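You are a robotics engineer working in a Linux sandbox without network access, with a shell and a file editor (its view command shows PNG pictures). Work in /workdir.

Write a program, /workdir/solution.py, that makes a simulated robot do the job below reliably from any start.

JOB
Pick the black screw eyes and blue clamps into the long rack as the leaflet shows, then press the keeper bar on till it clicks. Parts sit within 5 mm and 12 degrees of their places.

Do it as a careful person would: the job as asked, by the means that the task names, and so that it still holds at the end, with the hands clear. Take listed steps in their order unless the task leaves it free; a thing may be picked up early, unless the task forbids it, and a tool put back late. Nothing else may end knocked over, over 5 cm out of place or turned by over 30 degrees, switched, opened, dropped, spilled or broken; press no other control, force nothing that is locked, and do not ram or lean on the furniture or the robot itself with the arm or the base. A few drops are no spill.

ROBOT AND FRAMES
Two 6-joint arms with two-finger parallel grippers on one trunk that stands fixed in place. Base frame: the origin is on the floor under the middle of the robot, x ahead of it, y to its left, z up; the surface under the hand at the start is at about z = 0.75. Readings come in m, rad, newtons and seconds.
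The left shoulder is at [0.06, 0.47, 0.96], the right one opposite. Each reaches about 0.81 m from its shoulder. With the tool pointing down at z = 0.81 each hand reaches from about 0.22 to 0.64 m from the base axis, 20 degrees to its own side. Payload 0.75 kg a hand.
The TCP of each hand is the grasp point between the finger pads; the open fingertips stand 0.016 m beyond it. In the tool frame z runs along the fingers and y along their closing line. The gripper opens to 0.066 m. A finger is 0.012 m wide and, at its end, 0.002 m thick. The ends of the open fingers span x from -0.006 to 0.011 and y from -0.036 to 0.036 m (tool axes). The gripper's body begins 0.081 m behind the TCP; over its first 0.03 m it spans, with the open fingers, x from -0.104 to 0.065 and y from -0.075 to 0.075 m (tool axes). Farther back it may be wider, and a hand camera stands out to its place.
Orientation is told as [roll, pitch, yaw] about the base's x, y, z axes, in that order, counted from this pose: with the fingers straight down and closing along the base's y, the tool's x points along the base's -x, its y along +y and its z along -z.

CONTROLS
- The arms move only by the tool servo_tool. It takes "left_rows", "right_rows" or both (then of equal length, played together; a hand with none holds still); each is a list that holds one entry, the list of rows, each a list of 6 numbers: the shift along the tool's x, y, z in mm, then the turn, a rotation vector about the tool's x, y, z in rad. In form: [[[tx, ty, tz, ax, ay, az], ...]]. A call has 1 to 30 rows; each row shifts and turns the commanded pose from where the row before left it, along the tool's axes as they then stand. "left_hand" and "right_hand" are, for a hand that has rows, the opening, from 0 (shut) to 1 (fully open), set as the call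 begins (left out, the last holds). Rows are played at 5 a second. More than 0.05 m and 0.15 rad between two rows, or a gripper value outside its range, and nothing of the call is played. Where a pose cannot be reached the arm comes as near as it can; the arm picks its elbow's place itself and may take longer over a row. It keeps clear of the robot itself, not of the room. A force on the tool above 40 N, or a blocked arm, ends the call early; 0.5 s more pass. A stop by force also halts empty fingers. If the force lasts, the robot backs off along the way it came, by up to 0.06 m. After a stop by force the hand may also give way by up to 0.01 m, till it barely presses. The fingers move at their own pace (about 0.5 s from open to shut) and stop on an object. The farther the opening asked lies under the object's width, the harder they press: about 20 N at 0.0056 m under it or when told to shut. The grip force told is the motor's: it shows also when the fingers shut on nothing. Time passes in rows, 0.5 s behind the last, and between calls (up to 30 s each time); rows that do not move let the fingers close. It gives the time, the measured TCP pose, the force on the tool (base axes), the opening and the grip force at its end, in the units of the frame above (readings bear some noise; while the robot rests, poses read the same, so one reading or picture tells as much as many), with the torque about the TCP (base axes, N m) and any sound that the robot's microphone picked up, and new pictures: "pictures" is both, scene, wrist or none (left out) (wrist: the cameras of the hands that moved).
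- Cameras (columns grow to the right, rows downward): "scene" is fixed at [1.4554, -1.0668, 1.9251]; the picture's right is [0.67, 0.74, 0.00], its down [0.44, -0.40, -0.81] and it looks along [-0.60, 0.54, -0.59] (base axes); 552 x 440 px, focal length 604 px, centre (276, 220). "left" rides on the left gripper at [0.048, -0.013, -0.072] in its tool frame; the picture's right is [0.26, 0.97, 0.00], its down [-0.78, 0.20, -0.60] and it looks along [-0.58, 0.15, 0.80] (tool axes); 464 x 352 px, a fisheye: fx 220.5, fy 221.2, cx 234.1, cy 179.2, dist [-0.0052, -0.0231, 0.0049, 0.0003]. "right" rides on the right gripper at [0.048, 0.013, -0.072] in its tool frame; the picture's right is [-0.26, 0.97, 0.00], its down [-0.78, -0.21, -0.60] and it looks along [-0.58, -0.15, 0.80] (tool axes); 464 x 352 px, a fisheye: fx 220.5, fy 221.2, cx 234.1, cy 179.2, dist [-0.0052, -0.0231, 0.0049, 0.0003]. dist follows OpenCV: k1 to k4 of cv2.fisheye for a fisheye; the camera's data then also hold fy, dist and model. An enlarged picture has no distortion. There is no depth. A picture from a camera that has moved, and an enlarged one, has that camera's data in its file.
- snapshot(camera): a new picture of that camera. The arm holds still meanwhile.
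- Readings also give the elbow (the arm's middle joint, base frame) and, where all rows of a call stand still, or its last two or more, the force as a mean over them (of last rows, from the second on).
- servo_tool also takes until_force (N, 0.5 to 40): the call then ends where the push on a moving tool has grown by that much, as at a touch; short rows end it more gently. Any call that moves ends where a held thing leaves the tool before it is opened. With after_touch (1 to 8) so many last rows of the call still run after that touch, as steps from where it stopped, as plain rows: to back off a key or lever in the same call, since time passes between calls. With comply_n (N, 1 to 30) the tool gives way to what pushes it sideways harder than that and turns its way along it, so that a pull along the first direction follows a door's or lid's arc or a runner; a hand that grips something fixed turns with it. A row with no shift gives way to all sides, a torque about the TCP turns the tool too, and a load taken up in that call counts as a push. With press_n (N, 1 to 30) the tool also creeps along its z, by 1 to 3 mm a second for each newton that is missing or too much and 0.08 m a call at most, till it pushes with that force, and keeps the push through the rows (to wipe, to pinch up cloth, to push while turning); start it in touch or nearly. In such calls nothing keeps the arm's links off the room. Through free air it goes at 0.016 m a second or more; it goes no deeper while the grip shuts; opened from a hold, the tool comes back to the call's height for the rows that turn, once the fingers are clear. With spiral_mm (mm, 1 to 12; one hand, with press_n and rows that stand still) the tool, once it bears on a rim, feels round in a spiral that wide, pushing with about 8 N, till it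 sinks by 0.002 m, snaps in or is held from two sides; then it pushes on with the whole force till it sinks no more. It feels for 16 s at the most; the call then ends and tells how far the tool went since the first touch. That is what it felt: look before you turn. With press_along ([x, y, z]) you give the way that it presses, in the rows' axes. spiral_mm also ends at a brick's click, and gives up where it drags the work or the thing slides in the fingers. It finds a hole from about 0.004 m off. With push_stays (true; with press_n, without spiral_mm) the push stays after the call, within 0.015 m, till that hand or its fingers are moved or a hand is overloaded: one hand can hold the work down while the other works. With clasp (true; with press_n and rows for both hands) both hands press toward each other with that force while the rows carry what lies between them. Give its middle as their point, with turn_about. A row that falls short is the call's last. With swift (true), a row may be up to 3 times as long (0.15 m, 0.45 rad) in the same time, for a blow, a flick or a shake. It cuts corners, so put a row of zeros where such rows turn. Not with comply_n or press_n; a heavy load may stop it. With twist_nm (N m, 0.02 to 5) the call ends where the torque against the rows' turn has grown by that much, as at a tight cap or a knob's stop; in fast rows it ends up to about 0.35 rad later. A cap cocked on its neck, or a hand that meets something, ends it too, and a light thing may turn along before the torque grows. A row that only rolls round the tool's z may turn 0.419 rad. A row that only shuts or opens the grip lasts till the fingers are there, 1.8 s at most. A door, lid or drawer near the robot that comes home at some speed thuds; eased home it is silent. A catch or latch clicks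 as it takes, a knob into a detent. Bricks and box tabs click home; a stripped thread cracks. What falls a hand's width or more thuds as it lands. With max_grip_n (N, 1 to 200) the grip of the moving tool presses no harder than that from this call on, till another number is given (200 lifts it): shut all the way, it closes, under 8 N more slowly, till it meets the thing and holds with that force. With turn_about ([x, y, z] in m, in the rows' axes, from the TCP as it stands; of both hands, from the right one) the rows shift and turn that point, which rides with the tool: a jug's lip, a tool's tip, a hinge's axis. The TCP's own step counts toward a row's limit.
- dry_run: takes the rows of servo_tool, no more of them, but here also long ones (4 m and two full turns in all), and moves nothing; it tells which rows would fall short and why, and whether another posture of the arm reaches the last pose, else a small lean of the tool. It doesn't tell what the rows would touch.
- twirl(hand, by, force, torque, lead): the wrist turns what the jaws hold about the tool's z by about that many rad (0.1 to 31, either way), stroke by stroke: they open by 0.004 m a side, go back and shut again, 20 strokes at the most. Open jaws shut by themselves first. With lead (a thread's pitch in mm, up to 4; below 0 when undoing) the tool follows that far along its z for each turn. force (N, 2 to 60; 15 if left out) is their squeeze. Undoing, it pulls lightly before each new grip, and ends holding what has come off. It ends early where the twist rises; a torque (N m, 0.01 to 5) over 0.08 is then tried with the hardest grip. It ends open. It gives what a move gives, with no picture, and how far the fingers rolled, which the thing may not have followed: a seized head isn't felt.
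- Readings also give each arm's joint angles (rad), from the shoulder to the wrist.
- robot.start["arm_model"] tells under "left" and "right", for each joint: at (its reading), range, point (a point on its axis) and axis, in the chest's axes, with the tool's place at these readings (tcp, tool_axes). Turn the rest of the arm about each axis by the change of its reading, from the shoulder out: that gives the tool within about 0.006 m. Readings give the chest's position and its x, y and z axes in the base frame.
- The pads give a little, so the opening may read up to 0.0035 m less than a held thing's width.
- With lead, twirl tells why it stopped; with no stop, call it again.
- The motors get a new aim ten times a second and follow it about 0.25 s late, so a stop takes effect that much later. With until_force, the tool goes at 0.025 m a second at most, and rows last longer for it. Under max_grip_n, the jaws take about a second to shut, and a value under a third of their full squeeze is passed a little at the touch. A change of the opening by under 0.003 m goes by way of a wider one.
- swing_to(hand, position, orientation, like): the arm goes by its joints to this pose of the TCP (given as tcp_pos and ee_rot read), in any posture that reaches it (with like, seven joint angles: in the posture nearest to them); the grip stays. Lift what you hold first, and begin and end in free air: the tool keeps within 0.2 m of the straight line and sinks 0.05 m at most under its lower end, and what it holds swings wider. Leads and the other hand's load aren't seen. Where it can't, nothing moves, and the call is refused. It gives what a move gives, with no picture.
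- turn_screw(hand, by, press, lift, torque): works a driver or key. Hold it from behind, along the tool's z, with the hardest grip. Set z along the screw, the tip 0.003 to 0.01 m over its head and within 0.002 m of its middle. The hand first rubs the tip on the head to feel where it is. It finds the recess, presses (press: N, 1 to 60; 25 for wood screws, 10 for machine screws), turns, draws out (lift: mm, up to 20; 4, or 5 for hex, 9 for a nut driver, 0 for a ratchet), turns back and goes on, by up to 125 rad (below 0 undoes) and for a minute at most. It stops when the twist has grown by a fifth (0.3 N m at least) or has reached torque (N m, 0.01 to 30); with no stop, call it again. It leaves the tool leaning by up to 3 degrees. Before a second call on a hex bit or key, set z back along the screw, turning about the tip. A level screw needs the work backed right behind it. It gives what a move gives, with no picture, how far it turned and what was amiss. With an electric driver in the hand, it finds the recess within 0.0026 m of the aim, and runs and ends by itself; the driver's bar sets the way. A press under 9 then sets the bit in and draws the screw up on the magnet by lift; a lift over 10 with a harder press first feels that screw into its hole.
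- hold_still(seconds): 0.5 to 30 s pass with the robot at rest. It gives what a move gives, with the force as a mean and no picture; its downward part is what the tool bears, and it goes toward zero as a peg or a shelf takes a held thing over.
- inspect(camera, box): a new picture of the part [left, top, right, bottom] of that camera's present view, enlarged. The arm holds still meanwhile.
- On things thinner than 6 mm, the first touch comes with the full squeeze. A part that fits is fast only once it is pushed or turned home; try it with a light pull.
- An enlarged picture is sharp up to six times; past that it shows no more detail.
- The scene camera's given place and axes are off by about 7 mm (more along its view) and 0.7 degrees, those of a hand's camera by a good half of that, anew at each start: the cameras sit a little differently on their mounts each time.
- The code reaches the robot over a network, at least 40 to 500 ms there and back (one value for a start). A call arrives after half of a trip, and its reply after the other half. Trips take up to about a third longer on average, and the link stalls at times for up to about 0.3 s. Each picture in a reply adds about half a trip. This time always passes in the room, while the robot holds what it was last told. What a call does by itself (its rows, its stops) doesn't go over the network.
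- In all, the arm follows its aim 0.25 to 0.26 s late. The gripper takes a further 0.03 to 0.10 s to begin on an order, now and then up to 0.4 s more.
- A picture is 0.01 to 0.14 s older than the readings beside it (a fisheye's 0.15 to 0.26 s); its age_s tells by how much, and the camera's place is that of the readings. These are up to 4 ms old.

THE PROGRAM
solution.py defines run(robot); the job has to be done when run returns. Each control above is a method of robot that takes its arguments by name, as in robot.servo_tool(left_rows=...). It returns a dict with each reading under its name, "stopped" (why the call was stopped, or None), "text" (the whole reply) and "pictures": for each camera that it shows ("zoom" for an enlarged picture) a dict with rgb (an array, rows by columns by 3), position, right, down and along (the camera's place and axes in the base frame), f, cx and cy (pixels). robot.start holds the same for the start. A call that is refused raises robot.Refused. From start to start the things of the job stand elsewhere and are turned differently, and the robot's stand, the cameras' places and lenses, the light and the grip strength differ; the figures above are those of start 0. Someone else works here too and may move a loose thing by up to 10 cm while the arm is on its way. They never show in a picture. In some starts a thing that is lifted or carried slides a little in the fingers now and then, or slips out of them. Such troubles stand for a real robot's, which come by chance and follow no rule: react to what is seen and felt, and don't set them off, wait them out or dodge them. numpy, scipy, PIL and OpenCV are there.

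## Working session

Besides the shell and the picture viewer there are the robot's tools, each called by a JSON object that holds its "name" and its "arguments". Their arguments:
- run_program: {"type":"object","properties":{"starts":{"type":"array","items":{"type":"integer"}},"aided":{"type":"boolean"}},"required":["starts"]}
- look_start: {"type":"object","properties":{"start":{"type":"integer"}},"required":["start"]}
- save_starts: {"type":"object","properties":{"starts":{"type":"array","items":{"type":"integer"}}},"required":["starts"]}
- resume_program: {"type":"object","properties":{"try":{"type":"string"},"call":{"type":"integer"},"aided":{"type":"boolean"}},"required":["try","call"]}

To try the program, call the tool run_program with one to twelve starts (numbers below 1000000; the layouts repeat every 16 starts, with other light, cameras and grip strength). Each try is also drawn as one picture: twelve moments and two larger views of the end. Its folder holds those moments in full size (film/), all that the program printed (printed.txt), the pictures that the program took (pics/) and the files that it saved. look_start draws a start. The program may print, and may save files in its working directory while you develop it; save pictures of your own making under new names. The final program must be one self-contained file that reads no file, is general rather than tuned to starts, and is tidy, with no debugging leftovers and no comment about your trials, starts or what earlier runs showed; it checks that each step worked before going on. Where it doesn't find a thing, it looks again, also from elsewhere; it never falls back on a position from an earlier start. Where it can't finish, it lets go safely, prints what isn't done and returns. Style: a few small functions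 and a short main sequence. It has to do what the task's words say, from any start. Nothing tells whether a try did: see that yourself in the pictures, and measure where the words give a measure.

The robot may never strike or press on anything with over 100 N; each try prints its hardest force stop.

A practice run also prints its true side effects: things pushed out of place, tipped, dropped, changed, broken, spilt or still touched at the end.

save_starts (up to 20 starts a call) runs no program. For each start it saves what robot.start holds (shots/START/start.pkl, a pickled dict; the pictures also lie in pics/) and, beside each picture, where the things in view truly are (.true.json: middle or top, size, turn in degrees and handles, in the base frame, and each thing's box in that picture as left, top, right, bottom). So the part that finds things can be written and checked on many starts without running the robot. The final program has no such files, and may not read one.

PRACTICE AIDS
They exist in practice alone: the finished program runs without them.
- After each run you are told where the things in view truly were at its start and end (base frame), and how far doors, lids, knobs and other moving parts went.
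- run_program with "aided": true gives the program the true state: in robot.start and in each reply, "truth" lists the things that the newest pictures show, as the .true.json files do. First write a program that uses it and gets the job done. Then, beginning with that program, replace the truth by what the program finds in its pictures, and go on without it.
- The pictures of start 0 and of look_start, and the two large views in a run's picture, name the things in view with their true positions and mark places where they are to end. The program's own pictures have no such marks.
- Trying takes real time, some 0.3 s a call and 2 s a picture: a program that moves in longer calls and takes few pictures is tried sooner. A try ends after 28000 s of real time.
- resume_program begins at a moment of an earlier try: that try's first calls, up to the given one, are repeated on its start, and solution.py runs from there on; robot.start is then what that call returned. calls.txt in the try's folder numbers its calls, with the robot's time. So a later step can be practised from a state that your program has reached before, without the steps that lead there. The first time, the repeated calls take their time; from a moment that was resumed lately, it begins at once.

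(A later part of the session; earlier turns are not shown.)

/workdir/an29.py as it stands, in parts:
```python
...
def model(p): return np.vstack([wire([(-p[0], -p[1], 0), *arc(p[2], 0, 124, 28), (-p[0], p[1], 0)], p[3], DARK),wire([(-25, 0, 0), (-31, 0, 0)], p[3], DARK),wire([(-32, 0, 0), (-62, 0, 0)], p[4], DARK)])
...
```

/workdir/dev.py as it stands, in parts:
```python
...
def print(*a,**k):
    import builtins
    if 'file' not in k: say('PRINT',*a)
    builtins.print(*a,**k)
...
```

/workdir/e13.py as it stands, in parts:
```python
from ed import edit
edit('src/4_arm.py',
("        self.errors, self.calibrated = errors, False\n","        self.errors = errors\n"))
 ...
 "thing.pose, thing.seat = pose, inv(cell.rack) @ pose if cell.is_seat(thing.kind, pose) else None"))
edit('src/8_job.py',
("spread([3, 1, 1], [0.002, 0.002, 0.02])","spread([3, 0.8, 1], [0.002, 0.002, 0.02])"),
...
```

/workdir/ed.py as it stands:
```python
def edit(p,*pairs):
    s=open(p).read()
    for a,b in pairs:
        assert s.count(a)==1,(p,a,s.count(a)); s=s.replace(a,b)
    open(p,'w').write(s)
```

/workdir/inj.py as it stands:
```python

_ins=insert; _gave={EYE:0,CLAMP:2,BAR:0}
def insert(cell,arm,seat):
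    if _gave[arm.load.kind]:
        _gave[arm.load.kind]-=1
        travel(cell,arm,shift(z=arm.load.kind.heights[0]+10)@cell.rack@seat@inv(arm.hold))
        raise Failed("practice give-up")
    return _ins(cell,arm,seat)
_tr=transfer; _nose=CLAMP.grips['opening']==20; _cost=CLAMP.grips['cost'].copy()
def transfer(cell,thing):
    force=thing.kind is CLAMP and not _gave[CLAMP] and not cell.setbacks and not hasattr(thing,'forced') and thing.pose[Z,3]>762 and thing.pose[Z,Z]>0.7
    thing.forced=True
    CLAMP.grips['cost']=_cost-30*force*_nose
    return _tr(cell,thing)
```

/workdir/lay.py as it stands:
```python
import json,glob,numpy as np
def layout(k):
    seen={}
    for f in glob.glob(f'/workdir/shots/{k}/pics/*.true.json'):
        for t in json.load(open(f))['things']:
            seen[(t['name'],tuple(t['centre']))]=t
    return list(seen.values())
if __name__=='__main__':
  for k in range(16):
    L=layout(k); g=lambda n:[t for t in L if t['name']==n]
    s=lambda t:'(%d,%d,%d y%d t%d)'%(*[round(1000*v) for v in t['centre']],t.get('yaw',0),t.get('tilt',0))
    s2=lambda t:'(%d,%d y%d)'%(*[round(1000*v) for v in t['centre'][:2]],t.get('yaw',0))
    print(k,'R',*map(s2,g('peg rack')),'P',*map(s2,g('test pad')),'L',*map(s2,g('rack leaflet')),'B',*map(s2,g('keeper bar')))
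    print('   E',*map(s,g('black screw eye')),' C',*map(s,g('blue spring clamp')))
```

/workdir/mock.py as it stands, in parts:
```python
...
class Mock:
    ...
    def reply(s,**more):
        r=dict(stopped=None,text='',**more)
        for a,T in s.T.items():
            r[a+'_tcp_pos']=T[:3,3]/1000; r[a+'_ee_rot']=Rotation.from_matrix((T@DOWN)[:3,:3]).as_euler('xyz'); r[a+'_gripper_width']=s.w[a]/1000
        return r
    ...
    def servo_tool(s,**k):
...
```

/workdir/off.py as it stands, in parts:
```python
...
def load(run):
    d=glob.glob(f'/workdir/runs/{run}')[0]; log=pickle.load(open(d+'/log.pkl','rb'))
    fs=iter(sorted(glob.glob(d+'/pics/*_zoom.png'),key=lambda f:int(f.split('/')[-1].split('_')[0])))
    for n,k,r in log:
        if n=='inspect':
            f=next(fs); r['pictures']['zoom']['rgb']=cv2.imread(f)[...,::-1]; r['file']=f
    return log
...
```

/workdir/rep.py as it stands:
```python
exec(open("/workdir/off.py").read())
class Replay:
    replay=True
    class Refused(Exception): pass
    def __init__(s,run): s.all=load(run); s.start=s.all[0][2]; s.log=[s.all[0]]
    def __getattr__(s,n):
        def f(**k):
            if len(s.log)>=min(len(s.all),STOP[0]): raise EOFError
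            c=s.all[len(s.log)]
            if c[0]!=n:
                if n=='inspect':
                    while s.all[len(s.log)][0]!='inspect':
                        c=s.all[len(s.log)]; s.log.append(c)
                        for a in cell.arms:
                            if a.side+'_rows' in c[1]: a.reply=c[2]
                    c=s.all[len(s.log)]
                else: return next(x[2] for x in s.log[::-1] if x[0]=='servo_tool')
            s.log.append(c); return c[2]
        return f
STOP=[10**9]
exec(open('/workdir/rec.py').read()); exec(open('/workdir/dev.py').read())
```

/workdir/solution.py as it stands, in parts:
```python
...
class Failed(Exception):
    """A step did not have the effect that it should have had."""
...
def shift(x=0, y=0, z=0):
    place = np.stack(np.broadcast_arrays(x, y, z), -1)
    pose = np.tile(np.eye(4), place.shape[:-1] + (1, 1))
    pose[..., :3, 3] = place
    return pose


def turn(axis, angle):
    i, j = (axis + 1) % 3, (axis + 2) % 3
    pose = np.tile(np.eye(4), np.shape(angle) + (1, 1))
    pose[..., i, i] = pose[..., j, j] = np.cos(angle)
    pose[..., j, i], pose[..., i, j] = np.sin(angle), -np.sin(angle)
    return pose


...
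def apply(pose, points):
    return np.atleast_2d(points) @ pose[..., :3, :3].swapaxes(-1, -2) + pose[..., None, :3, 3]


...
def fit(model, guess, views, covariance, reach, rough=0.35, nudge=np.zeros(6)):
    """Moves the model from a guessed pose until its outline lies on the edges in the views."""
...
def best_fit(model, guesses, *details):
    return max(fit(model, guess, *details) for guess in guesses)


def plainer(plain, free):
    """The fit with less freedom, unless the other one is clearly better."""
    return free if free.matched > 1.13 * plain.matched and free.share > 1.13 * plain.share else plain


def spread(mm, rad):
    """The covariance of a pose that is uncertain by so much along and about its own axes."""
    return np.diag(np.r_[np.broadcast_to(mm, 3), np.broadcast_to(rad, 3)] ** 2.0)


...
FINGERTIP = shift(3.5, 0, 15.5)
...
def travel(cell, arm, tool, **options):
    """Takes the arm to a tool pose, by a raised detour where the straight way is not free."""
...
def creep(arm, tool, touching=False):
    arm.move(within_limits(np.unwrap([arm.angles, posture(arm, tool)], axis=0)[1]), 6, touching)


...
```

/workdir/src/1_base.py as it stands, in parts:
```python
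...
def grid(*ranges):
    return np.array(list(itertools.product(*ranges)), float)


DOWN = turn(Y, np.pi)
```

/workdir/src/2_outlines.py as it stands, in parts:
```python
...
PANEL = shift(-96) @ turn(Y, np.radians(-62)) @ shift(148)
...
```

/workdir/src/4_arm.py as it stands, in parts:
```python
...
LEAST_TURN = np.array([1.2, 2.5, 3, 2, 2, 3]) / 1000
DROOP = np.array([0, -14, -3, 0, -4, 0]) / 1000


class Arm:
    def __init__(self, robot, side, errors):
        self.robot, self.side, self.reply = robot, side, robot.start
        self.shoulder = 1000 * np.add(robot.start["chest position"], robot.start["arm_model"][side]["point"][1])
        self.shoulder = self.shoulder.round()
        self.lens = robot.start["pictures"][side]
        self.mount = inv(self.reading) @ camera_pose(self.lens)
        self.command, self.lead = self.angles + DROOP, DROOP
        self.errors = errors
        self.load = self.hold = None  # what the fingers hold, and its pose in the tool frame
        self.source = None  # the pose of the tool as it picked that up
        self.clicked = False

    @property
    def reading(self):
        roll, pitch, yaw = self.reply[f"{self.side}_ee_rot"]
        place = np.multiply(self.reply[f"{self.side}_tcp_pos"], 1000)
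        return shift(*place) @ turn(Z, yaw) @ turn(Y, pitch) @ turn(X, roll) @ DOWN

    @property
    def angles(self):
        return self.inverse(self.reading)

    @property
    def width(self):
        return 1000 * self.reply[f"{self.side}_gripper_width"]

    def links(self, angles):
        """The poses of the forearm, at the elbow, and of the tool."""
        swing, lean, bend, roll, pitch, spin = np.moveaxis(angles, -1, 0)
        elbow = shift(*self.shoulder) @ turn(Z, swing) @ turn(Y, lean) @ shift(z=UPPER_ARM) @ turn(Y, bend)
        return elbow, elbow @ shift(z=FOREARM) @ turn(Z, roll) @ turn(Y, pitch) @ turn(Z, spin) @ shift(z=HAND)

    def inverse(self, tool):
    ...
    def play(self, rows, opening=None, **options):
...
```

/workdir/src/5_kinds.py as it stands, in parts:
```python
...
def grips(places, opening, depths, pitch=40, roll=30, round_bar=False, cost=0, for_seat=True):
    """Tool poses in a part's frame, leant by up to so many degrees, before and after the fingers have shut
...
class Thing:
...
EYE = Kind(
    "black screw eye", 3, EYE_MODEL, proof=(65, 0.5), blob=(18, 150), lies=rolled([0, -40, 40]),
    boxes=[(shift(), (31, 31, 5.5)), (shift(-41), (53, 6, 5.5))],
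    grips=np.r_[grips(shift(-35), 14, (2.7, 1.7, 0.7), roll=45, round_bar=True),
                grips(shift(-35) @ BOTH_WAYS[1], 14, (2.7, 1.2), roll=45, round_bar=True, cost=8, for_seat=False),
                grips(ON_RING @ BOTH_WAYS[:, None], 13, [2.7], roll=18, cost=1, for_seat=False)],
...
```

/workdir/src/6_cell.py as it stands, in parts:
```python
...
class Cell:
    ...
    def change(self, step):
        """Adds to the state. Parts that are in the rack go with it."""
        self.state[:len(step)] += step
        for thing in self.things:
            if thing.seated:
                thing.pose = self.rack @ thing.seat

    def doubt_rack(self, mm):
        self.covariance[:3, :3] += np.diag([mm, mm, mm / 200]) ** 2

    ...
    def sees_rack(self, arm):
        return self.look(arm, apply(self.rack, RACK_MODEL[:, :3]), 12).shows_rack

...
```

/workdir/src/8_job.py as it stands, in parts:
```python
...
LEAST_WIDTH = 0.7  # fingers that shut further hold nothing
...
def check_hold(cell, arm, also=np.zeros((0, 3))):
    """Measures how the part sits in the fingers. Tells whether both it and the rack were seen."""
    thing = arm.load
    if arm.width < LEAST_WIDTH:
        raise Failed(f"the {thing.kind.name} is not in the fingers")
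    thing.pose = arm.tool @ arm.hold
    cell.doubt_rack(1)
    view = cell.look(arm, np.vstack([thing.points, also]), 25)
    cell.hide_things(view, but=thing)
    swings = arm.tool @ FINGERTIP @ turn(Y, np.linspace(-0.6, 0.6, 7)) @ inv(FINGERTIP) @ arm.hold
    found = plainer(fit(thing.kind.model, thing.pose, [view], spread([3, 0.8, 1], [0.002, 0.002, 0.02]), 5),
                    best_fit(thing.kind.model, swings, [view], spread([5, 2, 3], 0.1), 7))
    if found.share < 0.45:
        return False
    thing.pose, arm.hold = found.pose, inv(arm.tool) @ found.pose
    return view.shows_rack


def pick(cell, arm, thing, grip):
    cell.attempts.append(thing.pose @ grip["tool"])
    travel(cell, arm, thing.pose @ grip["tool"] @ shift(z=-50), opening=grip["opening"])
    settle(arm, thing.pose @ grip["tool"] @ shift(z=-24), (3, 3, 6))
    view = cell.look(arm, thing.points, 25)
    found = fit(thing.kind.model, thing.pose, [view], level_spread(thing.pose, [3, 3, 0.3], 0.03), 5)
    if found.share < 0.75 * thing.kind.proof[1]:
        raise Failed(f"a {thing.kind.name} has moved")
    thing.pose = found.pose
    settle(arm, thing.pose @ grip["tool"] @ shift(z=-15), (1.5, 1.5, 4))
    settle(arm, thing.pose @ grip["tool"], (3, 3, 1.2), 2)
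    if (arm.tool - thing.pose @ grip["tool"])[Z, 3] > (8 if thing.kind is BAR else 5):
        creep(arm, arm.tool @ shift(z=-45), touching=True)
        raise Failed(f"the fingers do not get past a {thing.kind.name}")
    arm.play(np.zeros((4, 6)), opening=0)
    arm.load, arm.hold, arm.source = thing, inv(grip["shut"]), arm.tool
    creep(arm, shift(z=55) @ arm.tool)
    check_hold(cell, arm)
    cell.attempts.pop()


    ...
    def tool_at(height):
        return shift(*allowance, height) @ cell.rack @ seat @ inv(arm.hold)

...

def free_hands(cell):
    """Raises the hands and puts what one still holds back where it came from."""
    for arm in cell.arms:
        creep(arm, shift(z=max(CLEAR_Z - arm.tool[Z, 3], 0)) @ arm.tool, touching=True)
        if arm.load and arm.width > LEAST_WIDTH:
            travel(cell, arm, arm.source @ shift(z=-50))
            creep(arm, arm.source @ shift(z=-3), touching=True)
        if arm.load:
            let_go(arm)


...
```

View /workdir/tmp/a.png

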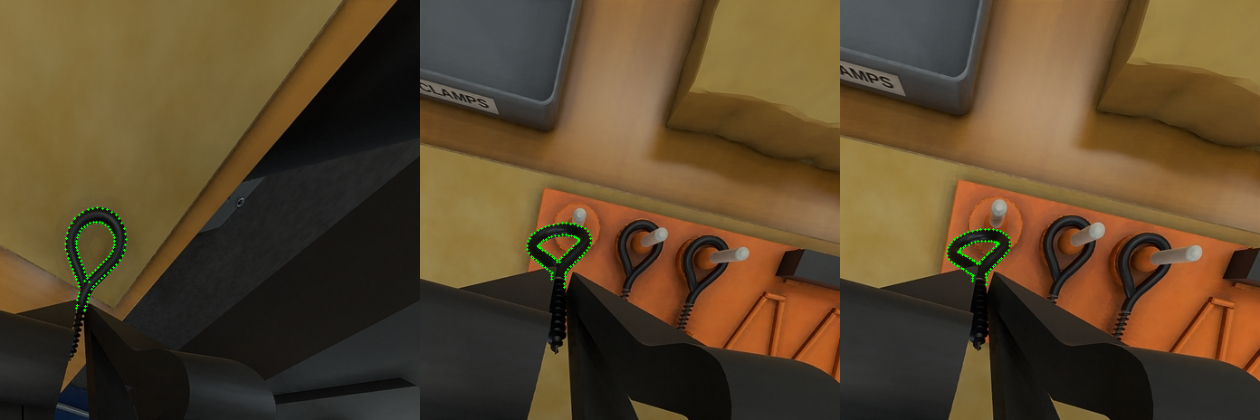

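```bash
cd /workdir && python - <<'E'
from ed import edit
edit('src/4_arm.py',("self.source = None  # the pose of the tool as it picked that up","self.source = None  # the poses of the tool and of that part as it was picked up"))
edit('src/8_job.py',
('''    swings = arm.tool @ FINGERTIP @ turn(Y, np.linspace(-0.6, 0.6, 7)) @ inv(FINGERTIP) @ arm.hold
    found = plainer(fit(thing.kind.model, thing.pose, [view], spread([3, 0.8, 1], [0.002, 0.002, 0.02]), 5),
                    best_fit(thing.kind.model, swings, [view], spread([5, 2, 3], 0.1), 7))
    if found.share < 0.45:
        return False
''','''    swings = arm.tool @ FINGERTIP @ turn(Y, np.linspace(-1.4, 1.4, 15)) @ inv(FINGERTIP) @ arm.hold
    swung = [fit(thing.kind.model, pose, [view], spread([5, 2, 3], 0.1), 7) for pose in swings]
    steady = fit(thing.kind.model, thing.pose, [view], spread([3, 0.8, 1], [0.002, 0.002, 0.02]), 5)
    found = plainer(steady, max(swung[4:-4]))  # the hand can make up for the smaller swings only
    if found.share < 0.45:
        if max(swung).share > 0.65 and max(swung).matched > 1.5 * found.matched:
            arm.hold = inv(arm.tool) @ max(swung).pose
            raise Failed(f"the {thing.kind.name} has swung round in the fingers")
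        return False
'''),
('inv(grip["shut"]), arm.tool\n','inv(grip["shut"]), (arm.tool, thing.pose)\n'),
('''def free_hands(cell):
    """Raises the hands and puts what one still holds back where it came from."""
''','''def put_back(cell, arm):
    """Lays the held part where it came from, with its lowest point first."""
    tool, pose = arm.source
    held, lying = apply(np.array([tool @ arm.hold, pose]), arm.load.kind.model[:, :3])
    travel(cell, arm, tool @ shift(z=-50))
    for stop in (shift(*(lying - held)[held[:, Z].argmin()]) @ tool, tool):
        creep(arm, stop @ shift(z=-3), touching=True)


def free_hands(cell):
    """Raises the hands and empties them."""
'''),
('''            travel(cell, arm, arm.source @ shift(z=-50))
            creep(arm, arm.source @ shift(z=-3), touching=True)
''','''            put_back(cell, arm)
'''))
E
grep -n "source" src/*.py mock.py; sed -n 1,25p mock.py; cat build.py; printf 'def run(robot):\n    s=robot.start\n    print(sorted(s), s["left_tcp_pos"], s["left_ee_rot"], s["left_gripper_width"], list(s.get("pictures",{})))\n' > solution.py
```

```text
src/4_arm.py:25:        self.source = None  # the poses of the tool and of that part as it was picked up
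src/8_job.py:47:    arm.load, arm.hold, arm.source = thing, inv(grip["shut"]), (arm.tool, thing.pose)
src/8_job.py:142:    tool, pose = arm.source
"""Crude kinematic stand-in for the robot, to smoke-test program logic offline: python mock.py LAYOUT [slip|move|rack]"""
exec(open('rep.py').read())
from lay import layout
class Mock:
    class Refused(Exception): pass
    def __init__(s,k,trouble):
        s.start=pickle.load(open(f'shots/{k}/start.pkl','rb')); s.trouble=trouble; s.n=0; s.carried=0
        s.arm={a:Arm(s,a,np.zeros((4,6))) for a in('left','right')}
        s.cmd={a:x.links(x.command)[1] for a,x in s.arm.items()}; s.T={a:x.reading for a,x in s.arm.items()}; s.w=dict(left=66,right=66); s.held={}
        L=layout(k); P=lambda t:shift(*np.multiply(t['centre'],1000))@turn(Z,np.radians(t.get('yaw',0))); g=lambda n:[t for t in L if t['name']==n]
        lev=lambda T,z:shift(z=z-T[2,3])@T
        s.rack=lev(P(g('peg rack')[0])@turn(Z,np.pi/2),767); s.pad=lev(P(g('test pad')[0])@turn(Z,np.pi/2),761)
        s.leaf=lev(P(g('rack leaflet')[0])@turn(Z,np.pi/2) if g('rack leaflet') else s.pad@shift(y=-550),752); s.foam=shift(s.pad[0,3]+145,s.pad[1,3],790)
        s.things=[Thing(EYE,P(t)@turn(Z,np.pi)@shift(25.4)) for t in g('black screw eye')]+[Thing(BAR,P(g('keeper bar')[0]))]
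        s.things+=[Thing(CLAMP,P(t)@shift(y=-7.8) if t.get('tilt',0)<80 else P(t)@shift(z=8.3)@turn(X,np.pi/2)@turn(Z,-0.2566)) for t in g('blue spring clamp')]
    def reply(s,**more):
        r=dict(stopped=None,text='',**more)
        for a,T in s.T.items():
            r[a+'_tcp_pos']=T[:3,3]/1000; r[a+'_ee_rot']=Rotation.from_matrix((T@DOWN)[:3,:3]).as_euler('xyz'); r[a+'_gripper_width']=s.w[a]/1000
        return r
    def fall(s,t):
        m=t.middle; yaw=np.arctan2(t.pose[1,0],t.pose[0,0]); q=apply(inv(s.rack),t.pose[:3,3])[0]
        z=767 if (abs(q[:2])<(50,165)).all() else 761 if (abs(apply(inv(s.pad),m)[0,:2])<(110,280)).all() else 750
        peg=norm(PEGS[:,:2,3]-q[:2],axis=1).min()<6
        t.pose=shift(*t.pose[:2,3],z+{EYE:2.75+8*peg,CLAMP:6,BAR:8+40*peg}[t.kind])@turn(Z,yaw)
import sys,glob
open('solution.py','w').write(''.join(open(f).read() for f in sorted(glob.glob('src/*.py'))+sys.argv[1:]))
import importlib; importlib.import_module('solution')
```

{"name": "resume_program", "arguments": {"try": "039_start229", "call": 150}}

```text
start 229: the program ran to its end; ended at 236 s after 0 calls; force stops 1, the hardest at 40 N; side effects: pick board is still touched; test eye is still touched; picture: runs/042_start229/film.png
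truly, at the start (base frame, m): peg rack middle [0.427, 0.17, 0.789], turned -88.0 degrees; black screw eye middle [0.31, 0.431, 0.764], turned 106.0 degrees; black screw eye middle [0.301, 0.307, 0.764], turned -67.0 degrees; black screw eye middle [0.282, 0.059, 0.764], turned -47.0 degrees; blue spring clamp middle [0.412, -0.031, 0.767], turned 22.0 degrees; blue spring clamp middle [0.292, -0.043, 0.767], turned 5.0 degrees; blue spring clamp middle [0.343, -0.098, 0.767], turned 150.0 degrees; keeper bar middle [0.465, 0.091, 0.775], turned -88.0 degrees; clamp lever middle [0.35, -0.083, 0.767], turned to -0.0 degrees (shut 0.0, open 27.0); clamp lever middle [0.294, -0.059, 0.767], turned to -0.0 degrees (shut 0.0, open 27.0); clamp lever middle [0.418, -0.045, 0.767], turned to -0.0 degrees (shut 0.0, open 27.0); test pad middle [0.379, 0.169, 0.755], turned -88.0 degrees; rack leaflet middle [0.373, -0.385, 0.883], turned -91.0 degrees; clamp tray middle [0.562, 0.41, 0.766], turned -90.0 degrees; screw eye middle [0.696, -0.067, 0.793], turned -75.0 degrees; spring clamp middle [0.697, 0.04, 0.796], turned 60.0 degrees
truly, at the end (base frame, m): peg rack middle [0.427, 0.17, 0.789], turned -88.0 degrees; black screw eye middle [0.309, 0.43, 0.764], turned 108.0 degrees; black screw eye middle [0.425, 0.259, 0.778], turned -179.0 degrees; black screw eye middle [0.426, 0.212, 0.778], turned -179.0 degrees; blue spring clamp middle [0.412, -0.031, 0.767], turned 22.0 degrees; blue spring clamp middle [0.292, -0.043, 0.767], turned 5.0 degrees; blue spring clamp middle [0.343, -0.098, 0.767], turned 150.0 degrees; keeper bar middle [0.465, 0.091, 0.775], turned -88.0 degrees; clamp tray middle [0.562, 0.41, 0.766], turned -90.0 degrees; eye tray middle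 [0.562, 0.565, 0.766], turned -90.0 degrees; test pad middle [0.379, 0.169, 0.755], turned -88.0 degrees; rack leaflet middle [0.373, -0.385, 0.883], turned -91.0 degrees
truly, parts that move: clamp lever turns from 0 (shut) to 27 (open) degrees: -0 at the start, -0 to -0 on the way, -0 at the end; clamp lever turns from 0 (shut) to 27 (open) degrees: -0 at the start, -0 to -0 on the way, -0 at the end; clamp lever turns from 0 (shut) to 27 (open) degrees: -0 at the start, -0 to -0 on the way, -0 at the end; clamp lever turns from 0 (shut) to 27 (open) degrees: -0 at the start, -0 to -0 on the way, -0 at the end; clamp lever turns from 0 (shut) to 27 (open) degrees: -0 at the start, -0 to -0 on the way, -0 at the end
['arm_model', 'chest axes', 'chest position', "left joints allow a turn about the tool's z of", 'left_contact_force', 'left_ee_rot', 'left_elbow', 'left_grasp_force', 'left_gripper_width', 'left_joint angles', 'left_mean force', 'left_tcp_pos', 'left_wrist_torque', 'pictures', 'right_contact_force', 'right_ee_rot', 'right_elbow', 'right_grasp_force', 'right_gripper_width', 'right_joint angles', 'right_mean force', 'right_tcp_pos', 'right_wrist_torque', 'stopped', 'stopped in row 1 (left hand)', 'stops so far', 'text', 'time'] [0.3058, 0.4425, 0.7769] [0.002, -0.028, 1.772] 0.0059 []
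```

```bash
cd /workdir && python build.py && wc -l solution.py && (OMP_NUM_THREADS=1 timeout 280 python mock.py 3 > tmp/m3.txt 2>&1 &) ; cd /workdir; OMP_NUM_THREADS=1 timeout 280 python mock.py 1 slip > tmp/m1.txt 2>&1; sleep 15; tail -n 15 tmp/m3.txt; echo ----; tail -n 15 tmp/m1.txt
```

```text
1234 solution.py
Setback: the blue clamp sits askew in the fingers.
The rack is filled and the keeper bar is on.
3 calls 343 cpu 49
----
Setback: the left arm was stopped: left the tool.
Setback: the right arm was stopped: left the tool.
The rack is filled and the keeper bar is on.
1 calls 449 cpu 68
```

```bash
cd /workdir && cat > solution.py <<'E'
def run(robot):
    s=robot.start
    show=lambda r: print(r["stopped"], {k: r[k] for k in r if k.startswith("left_") and "joint" not in k and "elbow" not in k or k.startswith("stop")})
    show(s)
    show(robot.servo_tool(left_rows=[[[0]*6]*4], left_hand=0))
E
```

```text
(no output)
```

{"name": "resume_program", "arguments": {"try": "039_start229", "call": 150}}

```text
start 229: the program ran to its end; ended at 238 s after 1 calls; force stops 1, the hardest at 40 N; side effects: pick board is still touched; test eye is still touched; picture: runs/043_start229/film.png
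truly, at the start (base frame, m): peg rack middle [0.427, 0.17, 0.789], turned -88.0 degrees; black screw eye middle [0.31, 0.431, 0.764], turned 106.0 degrees; black screw eye middle [0.301, 0.307, 0.764], turned -67.0 degrees; black screw eye middle [0.282, 0.059, 0.764], turned -47.0 degrees; blue spring clamp middle [0.412, -0.031, 0.767], turned 22.0 degrees; blue spring clamp middle [0.292, -0.043, 0.767], turned 5.0 degrees; blue spring clamp middle [0.343, -0.098, 0.767], turned 150.0 degrees; keeper bar middle [0.465, 0.091, 0.775], turned -88.0 degrees; clamp lever middle [0.35, -0.083, 0.767], turned to -0.0 degrees (shut 0.0, open 27.0); clamp lever middle [0.294, -0.059, 0.767], turned to -0.0 degrees (shut 0.0, open 27.0); clamp lever middle [0.418, -0.045, 0.767], turned to -0.0 degrees (shut 0.0, open 27.0); test pad middle [0.379, 0.169, 0.755], turned -88.0 degrees; rack leaflet middle [0.373, -0.385, 0.883], turned -91.0 degrees; clamp tray middle [0.562, 0.41, 0.766], turned -90.0 degrees; screw eye middle [0.696, -0.067, 0.793], turned -75.0 degrees; spring clamp middle [0.697, 0.04, 0.796], turned 60.0 degrees
truly, at the end (base frame, m): peg rack middle [0.427, 0.17, 0.789], turned -88.0 degrees; black screw eye middle [0.311, 0.43, 0.764], turned 108.0 degrees; black screw eye middle [0.425, 0.259, 0.778], turned -179.0 degrees; black screw eye middle [0.426, 0.212, 0.778], turned -179.0 degrees; blue spring clamp middle [0.412, -0.031, 0.767], turned 22.0 degrees; blue spring clamp middle [0.292, -0.043, 0.767], turned 5.0 degrees; blue spring clamp middle [0.343, -0.098, 0.767], turned 150.0 degrees; keeper bar middle [0.465, 0.091, 0.775], turned -88.0 degrees; clamp tray middle [0.562, 0.41, 0.766], turned -90.0 degrees; eye tray middle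 [0.562, 0.565, 0.766], turned -90.0 degrees; test pad middle [0.379, 0.169, 0.755], turned -88.0 degrees; rack leaflet middle [0.373, -0.385, 0.883], turned -91.0 degrees
truly, parts that move: clamp lever turns from 0 (shut) to 27 (open) degrees: -0 at the start, -0 to -0 on the way, -0 at the end; clamp lever turns from 0 (shut) to 27 (open) degrees: -0 at the start, -0 to -0 on the way, -0 at the end; clamp lever turns from 0 (shut) to 27 (open) degrees: -0 at the start, -0 to -0 on the way, -0 at the end
stopped in row 1 (left hand): the force on the tool passed its limit at 40 N (the readings are from after the stop); the commanded pose is now the measured one {'stopped': 'stopped in row 1 (left hand): the force on the tool passed its limit at 40 N (the readings are from after the stop); the commanded pose is now the measured one', 'left_tcp_pos': [0.3058, 0.4425, 0.7769], 'left_ee_rot': [0.002, -0.028, 1.772], 'left_contact_force': [0.5, 0.2, 1.8], 'left_mean force': [-6.45, 3.42, 21.53], 'left_wrist_torque': [-0.08, -0.11, -0.06], 'left_gripper_width': 0.0059, 'left_grasp_force': 0.2, 'stops so far': '1, the hardest at 40 N', 'stopped in row 1 (left hand)': 'the force on the tool passed its limit at 40 N (the readings are from after the stop); the commanded pose is now the measured one'}
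None {'stopped': None, 'left_tcp_pos': [0.3065, 0.4424, 0.7769], 'left_ee_rot': [-0.001, -0.021, 1.772], 'left_contact_force': [0.2, -1.6, 2.9], 'left_mean force': [0.37, -0.58, 0.7], 'left_wrist_torque': [0.06, 0.13, 0.0], 'left_gripper_width': 0.0048, 'left_grasp_force': 33.0, 'stops so far': '1, the hardest at 40 N'}
```

```bash
cd /workdir && cp bak/solution_038.py solution.py && cat rec.py | head -40; ls runs/*/log.pkl | wc -l
```

```text
import pickle, time, traceback
class Rec:
    def __init__(s,robot): s.robot=robot; s.log=[('start',{},robot.start)]; s.start=robot.start; s.Refused=robot.Refused
    def __getattr__(s,n):
        def f(**k):
            r=getattr(s.robot,n)(**k); c=dict(r); c['pictures']={a:{x:y for x,y in p.items() if x!='rgb'} for a,p in r.get('pictures',{}).items()}
            s.log.append((n,k,c)); return r
        return f
    def save(s,name='log.pkl'): pickle.dump(s.log,open(name,'wb'))
106
```

```bash
cd /workdir && cat > an67.py <<'E'
import glob,pickle,numpy as np
first,later=[],[]
for f in sorted(glob.glob('runs/*/log.pkl')):
    if int(f[5:8])<12: continue
    try: log=pickle.load(open(f,'rb'))
    except Exception as e: continue
    held=dict(left=0,right=0)
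    for i,(n,k,r) in enumerate(log):
        if n!='servo_tool': continue
        for s in held:
            if s+'_rows' not in k: continue
            if s+'_hand' in k: held[s]=int(k[s+'_hand']==0 and not np.any(k[s+'_rows']))
            if held[s] and r[s+'_gripper_width']>0.0007:
                (first if held[s]==1 else later).append((r[s+'_grasp_force'],r[s+'_gripper_width'],f[5:-8],i,(r['stopped'] or '')[:60]))
            held[s]+=bool(held[s])
for a in (first,later):
    print(len(a),np.percentile([x[0] for x in a],[0,1,5,50,100])); [print('  ',x) for x in sorted(a)[:7]]
E
python an67.py
```

```text
750 [19.3   19.949 20.9   32.6   33.8  ]
   (19.3, 0.0027, '021_start38', 238, '')
   (19.4, 0.0054, '033_start172', 79, '')
   (19.5, 0.0051, '021_start38', 140, '')
   (19.5, 0.0052, '021_start38', 84, '')
   (19.6, 0.0177, '021_start38', 334, '')
   (19.9, 0.005, '033_start172', 164, '')
   (19.9, 0.0068, '033_start172', 137, '')
6773 [19.4 19.9 20.9 32.5 34. ]
   (19.4, 0.0025, '021_start38', 217, '')
   (19.4, 0.0025, '033_start172', 202, '')
   (19.4, 0.0047, '033_start172', 80, '')
   (19.4, 0.0175, '033_start172', 364, '')
   (19.5, 0.0025, '021_start38', 218, '')
   (19.5, 0.0026, '021_start38', 252, '')
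   (19.5, 0.0026, '033_start172', 253, '')
```

```bash
cd /workdir && python - <<'E'
from ed import edit
edit('src/4_arm.py',('''    def links(self, angles):''','''    @property
    def squeezes(self):
        return self.reply[f"{self.side}_grasp_force"] > LEAST_SQUEEZE

    def links(self, angles):'''),
('DROOP = np.array([0, -14, -3, 0, -4, 0]) / 1000\n','DROOP = np.array([0, -14, -3, 0, -4, 0]) / 1000\nLEAST_SQUEEZE = 6  # newtons\n'))
edit('src/8_job.py',
('''    arm.play(np.zeros((4, 6)), opening=0)
''','''    for _ in range(3):  # a stop by force halts the fingers before they grip
        arm.play(np.zeros((4, 6)), opening=0)
        if arm.squeezes:
            break
'''),
('''    if arm.width < LEAST_WIDTH:
        raise Failed(f"the {thing.kind.name} is not in the fingers")''','''    if arm.width < LEAST_WIDTH or not arm.squeezes:
        raise Failed(f"the fingers do not hold the {thing.kind.name}")'''))
E
sed -n 25,90p mock.py
```

```text
        t.pose=shift(*t.pose[:2,3],z+{EYE:2.75+8*peg,CLAMP:6,BAR:8+40*peg}[t.kind])@turn(Z,yaw)
    def servo_tool(s,**k):
        a='left' if 'left_rows' in k else 'right'; A=s.arm[a]; more={}; text=''; stopped=None; s.n+=1
        if a+'_hand' in k:
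            w=66*k[a+'_hand']
            if w>s.w[a] and a in s.held: s.fall(s.held.pop(a)[0])
            if w==0 and s.w[a]>5:
                tip=(s.T[a]@FINGERTIP@shift(z=-4))[:3,3]
                for t in s.things:
                    if overlap(tip[None],3.5,[(t.pose@p,z) for p,z in t.kind.boxes])>0: s.held[a]=t,inv(s.T[a])@t.pose
            s.w[a]={EYE:5,CLAMP:2.3,BAR:17.5}[s.held[a][0].kind] if a in s.held else w
        assert 1<=len(k[a+'_rows'][0])<=30
        for row in k[a+'_rows'][0]:
            assert norm(row[:3])<=50 and norm(row[3:])<=.15
            c=s.cmd[a]@twist(row); q=A.inverse(c)
            if norm((A.links(q)[1]-c)[:3,3])>3 or q[4]>2.2 or abs(q[5])>3.054 or abs(q-A.inverse(s.cmd[a])).max()>1: text='out of reach'; say('OUT OF REACH',str(q)); break
            s.cmd[a]=c
        s.T[a]=A.links(A.inverse(s.cmd[a])+[0,.014,.003,0,.004,0])[1]
        q=A.inverse(s.T[a]); old=getattr(A,'q',q); A.q=np.clip(old,q-FRICTION_SLACK,q+FRICTION_SLACK); s.T[a]=A.links(A.q)[1]
        if a in s.held:
            t,h=s.held[a]; t.pose=s.T[a]@h; s.carried+=1
            if 'press_n' in k: more['heard']='snap'
            if s.trouble=='slip' and s.carried in(3,30): s.fall(s.held.pop(a)[0]); s.w[a]=0; stopped='left the tool'; t.pose=shift(-110,10,-6)@t.pose; s.fall(t)
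            if s.trouble=='rack' and s.carried==12:
                D=shift(-30,40)
                for u in s.things:
                    if (abs(apply(inv(s.rack),u.middle)[0,:2])<(50,165)).all() and u is not t: u.pose=D@u.pose
                s.rack=D@s.rack
        if s.trouble=='move' and abs(s.w[a]-14)<.1: t=min(s.things,key=lambda t:norm(t.middle-s.T[a][:3,3])); t.pose=shift(10,-70)@t.pose; s.fall(t); s.trouble=''
        return s.reply(**more)|dict(text=text,stopped=stopped)
    def inspect(s,camera,box):
        A=s.arm[camera]; C=s.T[camera]@A.mount; u=(grid(box[::2],box[1::2])-[A.lens['cx'],A.lens['cy']])/A.lens['f']; assert box[2]>box[0] and box[3]>box[1],box
        u=unit(u)*np.tan(np.minimum(norm(u,axis=1,keepdims=True),1.134)); f=464/np.ptp(u,axis=0).max(); c=232-f*(u.max(0)+u.min(0))/2
        im=np.zeros((928,928,3),np.uint8); im[:]=(225,155,70); Ci=inv(C)
        def px(p): l=apply(Ci,p); return ((l[:,:2]/np.maximum(l[:,2:],5)*f+c)*2-.5).clip(-2e4,2e4),l[:,2]
        def hull(p,col):
            p=np.array(p); z=apply(Ci,p)[:,2]; q=list(p[z>=10])+[a+(b-a)*(10-za)/(zb-za) for a,za in zip(p,z) for b,zb in zip(p,z) if za<10<zb]
            if len(q)>2: cv2.fillConvexPoly(im,cv2.convexHull((px(np.array(q))[0]*4).round().astype(np.int32)),col,8,2)
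        def rods(m,T,col,r=0):
            p=apply(T,np.vstack([m[:,:3]+k*m[:,3:6] for k in(-.8,0,.8)])); u,z=px(p)
            for v,d,R in zip(u,z,np.tile(m[:,9]+r,3)):
                if d>10: cv2.circle(im,(int(v[0]*4),int(v[1]*4)),int(8*f*R/d),col,-1,8,2)
        B=lambda T,size:apply(T,grid(*[(-.5,.5)]*3)*size)
        hull(B(s.pad,(220,560,0)),(200,165,65)); hull(B(s.foam@shift(200,-180),(400,550,0)),(180,140,50)); hull(B(s.leaf,(193,420,0)),(210,210,205)); hull(B(s.leaf@PANEL,(297,420,0)),(210,210,205))
        hull(B(s.rack@shift(z=-3),(99,329,5)),(215,98,38))
        for p in POCKETS:
            for T,l in((shift(y=13.9)@turn(Z,-.263),48),(shift(y=-13.9)@turn(Z,.263),48),(shift(-29.5)@turn(Z,np.pi/2),36)): hull(B(s.rack@p@T@shift(z=3.2),(l,3.1,0)),(255,120,48))
        for p in PEGS: hull(apply(s.rack@p,arc(16.6,7,count=25)),(255,120,48))
        for t in s.things:
            if t.kind is not BAR: rods(t.kind.model,t.pose,(45,45,45) if t.kind is EYE else (40,55,120))
        rods(RACK_MODEL[RACK_MODEL[:,11]==WHITE],s.rack,(215,205,195))
        for t in s.things:
            if t.kind is BAR: hull(t.hulls[0],(50,28,12)); hull(t.hulls[0][1::2],(60,60,62))
        for fg in np.concatenate([finger_corners(s.w[camera],b) for b in(0,70)],1): hull(apply(s.T[camera],fg),(35,35,35))
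        return dict(pictures=dict(zoom=dict(rgb=cv2.resize(im,(464,464),interpolation=cv2.INTER_AREA),f=f,cx=c[0],cy=c[1])))
if os.environ.get('INJ'): exec(open('inj.py').read())
if __name__=='__main__':
    k=int(sys.argv[1]); m=Mock(k,(sys.argv+[''])[2]); Rec.save=lambda s:0; t=time.time(); dev(m,_run,f'tmp/mock{k}.txt')
    print(k,'calls',len(_robot[0].log),'cpu %.0f'%(time.time()-t))
```

```bash
cd /workdir && python - <<'E'
from ed import edit
edit('mock.py',("r[a+'_gripper_width']=s.w[a]/1000","r[a+'_gripper_width']=s.w[a]/1000; r[a+'_grasp_force']=30*(a in s.held or s.w[a]==0)"),
("            if w==0 and s.w[a]>5:\n","            if s.trouble=='swing' and w==0 and 5<s.w[a]<15 and not hasattr(s,'halted'): s.halted=1; s.w[a]=6; print('(halt)'); return s.reply()|dict(stopped='force')\n            if w==0 and s.w[a]>5:\n"),
("            if 'press_n' in k: more","            if s.trouble=='swing' and s.carried in (3,52): s.held[a]=t,FINGERTIP@turn(Y,-1.05)@inv(FINGERTIP)@h; t.pose=s.T[a]@s.held[a][1]; print('(swing)',t.kind.name)\n            if 'press_n' in k: more"))
E
python build.py && (OMP_NUM_THREADS=1 timeout 280 python mock.py 5 swing > tmp/m3.txt 2>&1 &) ; OMP_NUM_THREADS=1 timeout 280 python mock.py 1 slip > tmp/m1.txt 2>&1; sleep 15; tail -n 15 tmp/m3.txt; echo ----; tail -n 15 tmp/m1.txt
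cat > tmp/reh.py <<'E'


def run(robot):
    cell = Cell.__new__(Cell)
    start = robot.servo_tool(left_rows=[[[0]*6]*4], right_rows=[[[0]*6]*4], left_hand=0, pictures="wrist")
    class R:
        Refused = robot.Refused
        inspect = staticmethod(robot.inspect)
        @staticmethod
        def servo_tool(**k):
            r = robot.servo_tool(**k)
            print(r["left_tcp_pos"], r["left_contact_force"], r["left_gripper_width"], r["left_grasp_force"], r["stopped"], r.get("heard"))
            return r
    R.start = {**robot.start, **start}
    cell = Cell(R)
    arm = cell.arms[0]
    cell.change([427, 170, 0.035]); cell.doubt_rack(5)
    cell.furniture["leaflet"] = shift(373, -385, 752) @ PANEL, (300, 424, 54)
    cell.things = [Thing(EYE, cell.rack @ s, s) for s in EYE.seats[:2]]
    print("rack", cell.sees_rack(arm))
    g = EYE.grips[EYE.grips["for_seat"]]
    arm.hold = inv(g["shut"][g["cost"].argmin()])
    arm.load = Thing(EYE, arm.tool @ arm.hold); cell.things.append(arm.load)
    tool = arm.tool_at(arm.inverse(shift(306.5, 442.4, 776.9) @ turn(Z, 1.772) @ turn(Y, -0.021) @ DOWN))
    arm.source = tool, tool @ arm.hold
    try:
        print("seen", check_hold(cell, arm, apply(cell.rack, grid((-35, 35), (120, 150), [0]))))
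    except Failed as e:
        print("Failed:", e)
    free_hands(cell)
    robot.snapshot(camera="left")
E
python build.py tmp/reh.py && echo built
```

```text
(halt)
(swing) black screw eye
Setback: the black screw eye has swung round in the fingers.
(swing) blue clamp
Setback: the left hand does not reach [319. -35. 797.].
The rack is filled and the keeper bar is on.
5 calls 436 cpu 77
----
Setback: the left arm was stopped: left the tool.
Setback: the right arm was stopped: left the tool.
The rack is filled and the keeper bar is on.
1 calls 449 cpu 71
built
```

{"name": "resume_program", "arguments": {"try": "039_start229", "call": 154}}

```text
start 229: the program ran to its end; ended at 276 s after 15 calls; force stops 2, the hardest at 48 N; side effects: none; picture: runs/044_start229/film.png
truly, at the start (base frame, m): peg rack middle [0.427, 0.17, 0.789], turned -88.0 degrees; black screw eye middle [0.31, 0.431, 0.764], turned 106.0 degrees; black screw eye middle [0.301, 0.307, 0.764], turned -67.0 degrees; black screw eye middle [0.282, 0.059, 0.764], turned -47.0 degrees; blue spring clamp middle [0.412, -0.031, 0.767], turned 22.0 degrees; blue spring clamp middle [0.292, -0.043, 0.767], turned 5.0 degrees; blue spring clamp middle [0.343, -0.098, 0.767], turned 150.0 degrees; keeper bar middle [0.465, 0.091, 0.775], turned -88.0 degrees; clamp lever middle [0.35, -0.083, 0.767], turned to -0.0 degrees (shut 0.0, open 27.0); clamp lever middle [0.294, -0.059, 0.767], turned to -0.0 degrees (shut 0.0, open 27.0); clamp lever middle [0.418, -0.045, 0.767], turned to -0.0 degrees (shut 0.0, open 27.0); test pad middle [0.379, 0.169, 0.755], turned -88.0 degrees; rack leaflet middle [0.373, -0.385, 0.883], turned -91.0 degrees; clamp tray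 middle [0.562, 0.41, 0.766], turned -90.0 degrees; screw eye middle [0.696, -0.067, 0.793], turned -75.0 degrees; spring clamp middle [0.697, 0.04, 0.796], turned 60.0 degrees
truly, at the end (base frame, m): peg rack middle [0.427, 0.17, 0.789], turned -88.0 degrees; black screw eye middle [0.281, 0.442, 0.764], turned 135.0 degrees; black screw eye middle [0.425, 0.259, 0.778], turned -179.0 degrees; black screw eye middle [0.426, 0.212, 0.778], turned -179.0 degrees; blue spring clamp middle [0.412, -0.031, 0.767], turned 22.0 degrees; blue spring clamp middle [0.292, -0.043, 0.767], turned 5.0 degrees; blue spring clamp middle [0.343, -0.098, 0.767], turned 150.0 degrees; keeper bar middle [0.465, 0.091, 0.775], turned -88.0 degrees; clamp tray middle [0.562, 0.41, 0.766], turned -90.0 degrees; test pad middle [0.379, 0.169, 0.755], turned -88.0 degrees; eye tray middle [0.562, 0.565, 0.766], turned -90.0 degrees; rack leaflet middle [0.373, -0.385, 0.883], turned -91.0 degrees
truly, parts that move: clamp lever turns from 0 (shut) to 27 (open) degrees: -0 at the start, -0 to -0 on the way, -0 at the end; clamp lever turns from 0 (shut) to 27 (open) degrees: -0 at the start, -0 to -0 on the way, -0 at the end; clamp lever turns from 0 (shut) to 27 (open) degrees: -0 at the start, -0 to -0 on the way, -0 at the end
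rack True
Failed: the black screw eye has swung round in the fingers
[0.4072, 0.2991, 0.8872] [-4.3, 4.0, -0.1] 0.0048 33.0 None None
[0.4108, 0.2967, 0.8939] [-0.8, 1.1, -5.3] 0.0048 32.8 None None
[0.3332, 0.4234, 0.8423] [6.9, -2.0, -2.4] 0.0048 32.7 None None
[0.3027, 0.4437, 0.833] [5.9, -1.0, -3.1] 0.0048 32.5 None None
[0.3043, 0.4455, 0.8277] [-7.7, -0.9, 17.6] 0.0049 32.8 None None
[0.3128, 0.4074, 0.8297] [-6.2, 1.8, 0.5] 0.0048 32.7 None None
[0.3153, 0.415, 0.8146] [-0.7, -1.6, 9.3] 0.0059 32.9 stopped in row 8 (left hand): the force on the tool passed its limit at 48 N (the readings are from after the stop); the commanded pose is now the measured one None
[0.3137, 0.4147, 0.8149] [-3.0, -1.3, 2.7] 0.0052 32.9 None None
[0.314, 0.4152, 0.815] [-1.0, -0.5, 0.6] 0.011 0.1 None None
[0.3138, 0.4202, 0.8618] [-0.3, 0.8, -5.2] 0.011 0.0 None None
[0.3141, 0.4201, 0.862] [-0.4, 1.6, -5.4] 0.011 0.1 None None
```

```bash
cd /workdir && cp bak/solution_038.py solution.py && cat rep.py; echo ------; cat rep2.py; echo -----; cat dev.py | head -60; ls runs/03[35]_*/log.pkl | wc -l
```

```text
exec(open("/workdir/off.py").read())
class Replay:
    replay=True
    class Refused(Exception): pass
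    def __init__(s,run): s.all=load(run); s.start=s.all[0][2]; s.log=[s.all[0]]
    def __getattr__(s,n):
        def f(**k):
            if len(s.log)>=min(len(s.all),STOP[0]): raise EOFError
            c=s.all[len(s.log)]
            if c[0]!=n:
                if n=='inspect':
                    while s.all[len(s.log)][0]!='inspect':
                        c=s.all[len(s.log)]; s.log.append(c)
                        for a in cell.arms:
                            if a.side+'_rows' in c[1]: a.reply=c[2]
                    c=s.all[len(s.log)]
                else: return next(x[2] for x in s.log[::-1] if x[0]=='servo_tool')
            s.log.append(c); return c[2]
        return f
STOP=[10**9]
exec(open('/workdir/rec.py').read()); exec(open('/workdir/dev.py').read())
------
"""Replay of an unlogged run from its zoom pictures: python rep2.py RUN START"""
exec(open('/workdir/rep.py').read())
import json
class Replay2:
    replay=True
    class Refused(Exception): pass
    def __init__(s,run,k):
        s.start=pickle.load(open(f'shots/{k}/start.pkl','rb')); s.log=[0]
        s.files=iter(sorted(glob.glob(f'runs/{run}/pics/*_zoom.png')))
        s.arm={a:Arm(s,a,np.zeros((4,6))) for a in('left','right')}
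        s.T={a:x.reading for a,x in s.arm.items()}; s.w=dict(left=66,right=66)
    def reply(s,**more):
        r=dict(stopped=None,text='',**more)
        for a,T in s.T.items():
            r[a+'_tcp_pos']=T[:3,3]/1000; r[a+'_ee_rot']=Rotation.from_matrix((T@DOWN)[:3,:3]).as_euler('xyz'); r[a+'_gripper_width']=s.w[a]/1000
        return r
    def servo_tool(s,**k):
        a='left' if 'left_rows' in k else 'right'
        if a+'_hand' in k: s.w[a]=66*k[a+'_hand']
        if k.get(a+'_hand')==0 and not np.any(k[a+'_rows']): s.w[a]={EYE:3,CLAMP:2.2,BAR:16}[CUR[0].kind]
        return s.reply(heard='snap' if 'press_n' in k else None)
    ahead=False
    def advance(s,arm,ahead=False):
        if s.ahead: s.ahead=False; return
        s.ahead=ahead; f=next(s.files,None)
        if f is None: raise EOFError
        p=json.load(open(f[:-3]+'json')); p['rgb']=cv2.imread(f)[...,::-1]; s.p=p; s.log=[0]*(int(os.path.basename(f)[:3])+1)
        s.T[arm.side]=camera_pose(p)@inv(arm.mount); arm.reply=s.reply()
    def inspect(s,**k): return dict(pictures=dict(zoom=s.p))
CUR=[None]; _pick=pick
def pick(cell,arm,thing,grip): CUR[0]=thing; return _pick(cell,arm,thing,grip)
_pic=Arm.picture; _move=Arm.move
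def picture(self,*a): self.robot.advance(self); return _pic(self,*a)
def move(self,goal,*a,**k): self.robot.T[self.side]=self.links(goal)[1]; return _move(self,goal,*a,**k)
Arm.picture=picture; Arm.move=move
HOLDS=[]; _ch=check_hold
def check_hold(cell,arm,*a):
    arm.robot.advance(arm,True); before=arm.hold; r=_ch(cell,arm,*a); HOLDS.append(dict(n=len(arm.robot.log)-1,kind=KINDS.index(arm.load.kind),before=before,hold=arm.hold,tool=arm.tool,rack=cell.rack,view=FITS[-1][3][0][0],width=arm.width)); return r
if __name__=='__main__':
    dev(Replay2(sys.argv[1],sys.argv[1].split('start')[1]),_run,f'runs/{sys.argv[1]}/out.txt')
    pickle.dump(HOLDS,open(f'tmp/holds_{sys.argv[1]}.pkl','wb'))
-----

_out=None; _depth=[0]; _robot=[None]; FITS=[]
def say(*a):
    if _out: print(f'[{len(_robot[0].log)-1}]'+' '*_depth[0],*a,file=_out,flush=True)
def fmt(v):
    if isinstance(v,np.ndarray) and v.shape==(4,4):
        T=v if v[2,2]>-0.3 else v@DOWN
        return '<%.1f %.1f %.1f|%.1f %.1f %.1f>'%(*T[:3,3],*Rotation.from_matrix(T[:3,:3]).as_euler('ZYX',degrees=True))
    if isinstance(v,Thing): return v.kind.name.split()[-1]+fmt(v.pose)
    if isinstance(v,Kind): return v.name.split()[-1]
    if isinstance(v,Arm): return v.side[0].upper()
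    if isinstance(v,Fit): return 'fit%s n%.0f s%.2f'%(fmt(v.pose),v.matched,v.share)
    if isinstance(v,Plan): return 'plan inf' if v.cost>1e9 else 'plan %.1f %s grip%s to%s'%(v.cost,fmt(v.arm),fmt(v.grip['tool']@FINGERTIP@turn(X,np.pi)),fmt(v.target))
    if isinstance(v,(bool,np.bool_,str,int)) or v is None: return str(v)
    if isinstance(v,float): return '%.2f'%v
    if isinstance(v,np.ndarray) and v.size<7: return str(v.round(1))
    return ''
def trace(name,after=None,enter=False):
    if name not in globals(): return
    f=globals()[name]
    def g(*a,**k):
        if enter: say(name,*filter(None,map(fmt,a)))
        _depth[0]+=1; t=time.process_time(); n=len(_robot[0].log)
        try: r=f(*a,**k)
        except Failed as e: say(name,'FAILED',e); raise
        finally: _depth[0]-=1
        t=time.process_time()-t
        if after or not enter: say(name,after(r,a,len(_robot[0].log)-n) if after else fmt(r),'cpu%.0f'%t if t>2 else '')
        return r
    globals()[name]=g
_fit=fit; _best=best_fit; _inbest=[0]
def fit(model,guess,views,*a,**k):
    r=_fit(model,guess,views,*a,**k)
    if not _inbest[0]: FITS.append((len(_robot[0].log)-1,model,r,[(v,v.pose) for v in views])); del FITS[:-KEEP]
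    return r
def best_fit(model,guesses,views,*a):
    _inbest[0]=1; r=_best(model,guesses,views,*a); _inbest[0]=0; FITS.append((len(_robot[0].log)-1,model,r,[(v,v.pose) for v in views])); return r
_plainer=plainer; _pl=['']
def plainer(a,b):
    r=_plainer(a,b); _pl[0]='%s n%.0f/%.0f s%.2f/%.2f'%('plain' if r is a else 'FREE',a.matched,b.matched,a.share,b.share); _pl[1:]=[r]; return r
KEEP=100
def last(i=-1): return 'n%.0f s%.2f'%(FITS[i][2].matched,FITS[i][2].share)
for n in ('transfer','pick','insert','calibrate','survey','let_go','set_down','free_hands'): trace(n,enter=True)
trace('plan_with'); trace('press_home',lambda r,a,n:f'{r} x{n} '); trace('misfit',lambda r,a,n:'%.2f %.1f %s'%(r,0,fmt(shift(z=a[0].kind.heights[2])@inv(a[1])@a[0].pose)))
trace('examine',lambda r,a,n:f'{fmt(a[1])} seated={a[2].seated} {fmt(inv(a[0].rack)@a[2].pose)}')
trace('identify',lambda r,a,n:f'{fmt(a[0])} {fmt(a[1])} {"NO" if r is None else "ok"} {fmt(_pl[1].pose)} {_pl[0]}')
trace('settle',lambda r,a,n:f'{r} x{n} z{a[1][2,3]:.0f} {fmt(((a[0].tool-a[1])@FINGERTIP)[:3,3])}')
trace('check_hold',lambda r,a,n:f'w{a[1].width:.1f} grip{fmt(inv(a[1].hold)@FINGERTIP@turn(X,np.pi))} {_pl[0]} rack {_learned[0]}')
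trace('find_rack',lambda r,a,n:fmt(a[0].rack)+last())
trace('find_furniture',lambda r,a,n:' '.join(k+fmt(v[0] if k!='leaflet' else v[0]@shift(z=25)@inv(PANEL)) for k,v in a[0].furniture.items() if k in('leaflet','pad','foam')))
_learn=Cell.learn; _learned=['']
def learn(self,arm,view,model,where):
    global cell
    cell=self; a=inv(self.rack)@arm.tool; del FITS[:]; r=_learn(self,arm,view,model,where); f=max(x[2] for x in FITS)
    d=(inv(self.rack)@arm.tool-a)[:3,3]; _learned[0]='%s n%.0f s%.2f'%(r,f.matched,f.share)
    if (r and norm(d)>3) or (not r and f.matched/max(f.share,1e-3)>100): say('learn',fmt(arm),len(FITS),_learned[0],fmt(d))
    return r
Cell.learn=learn
_run=run
def print(*a,**k):
20
```

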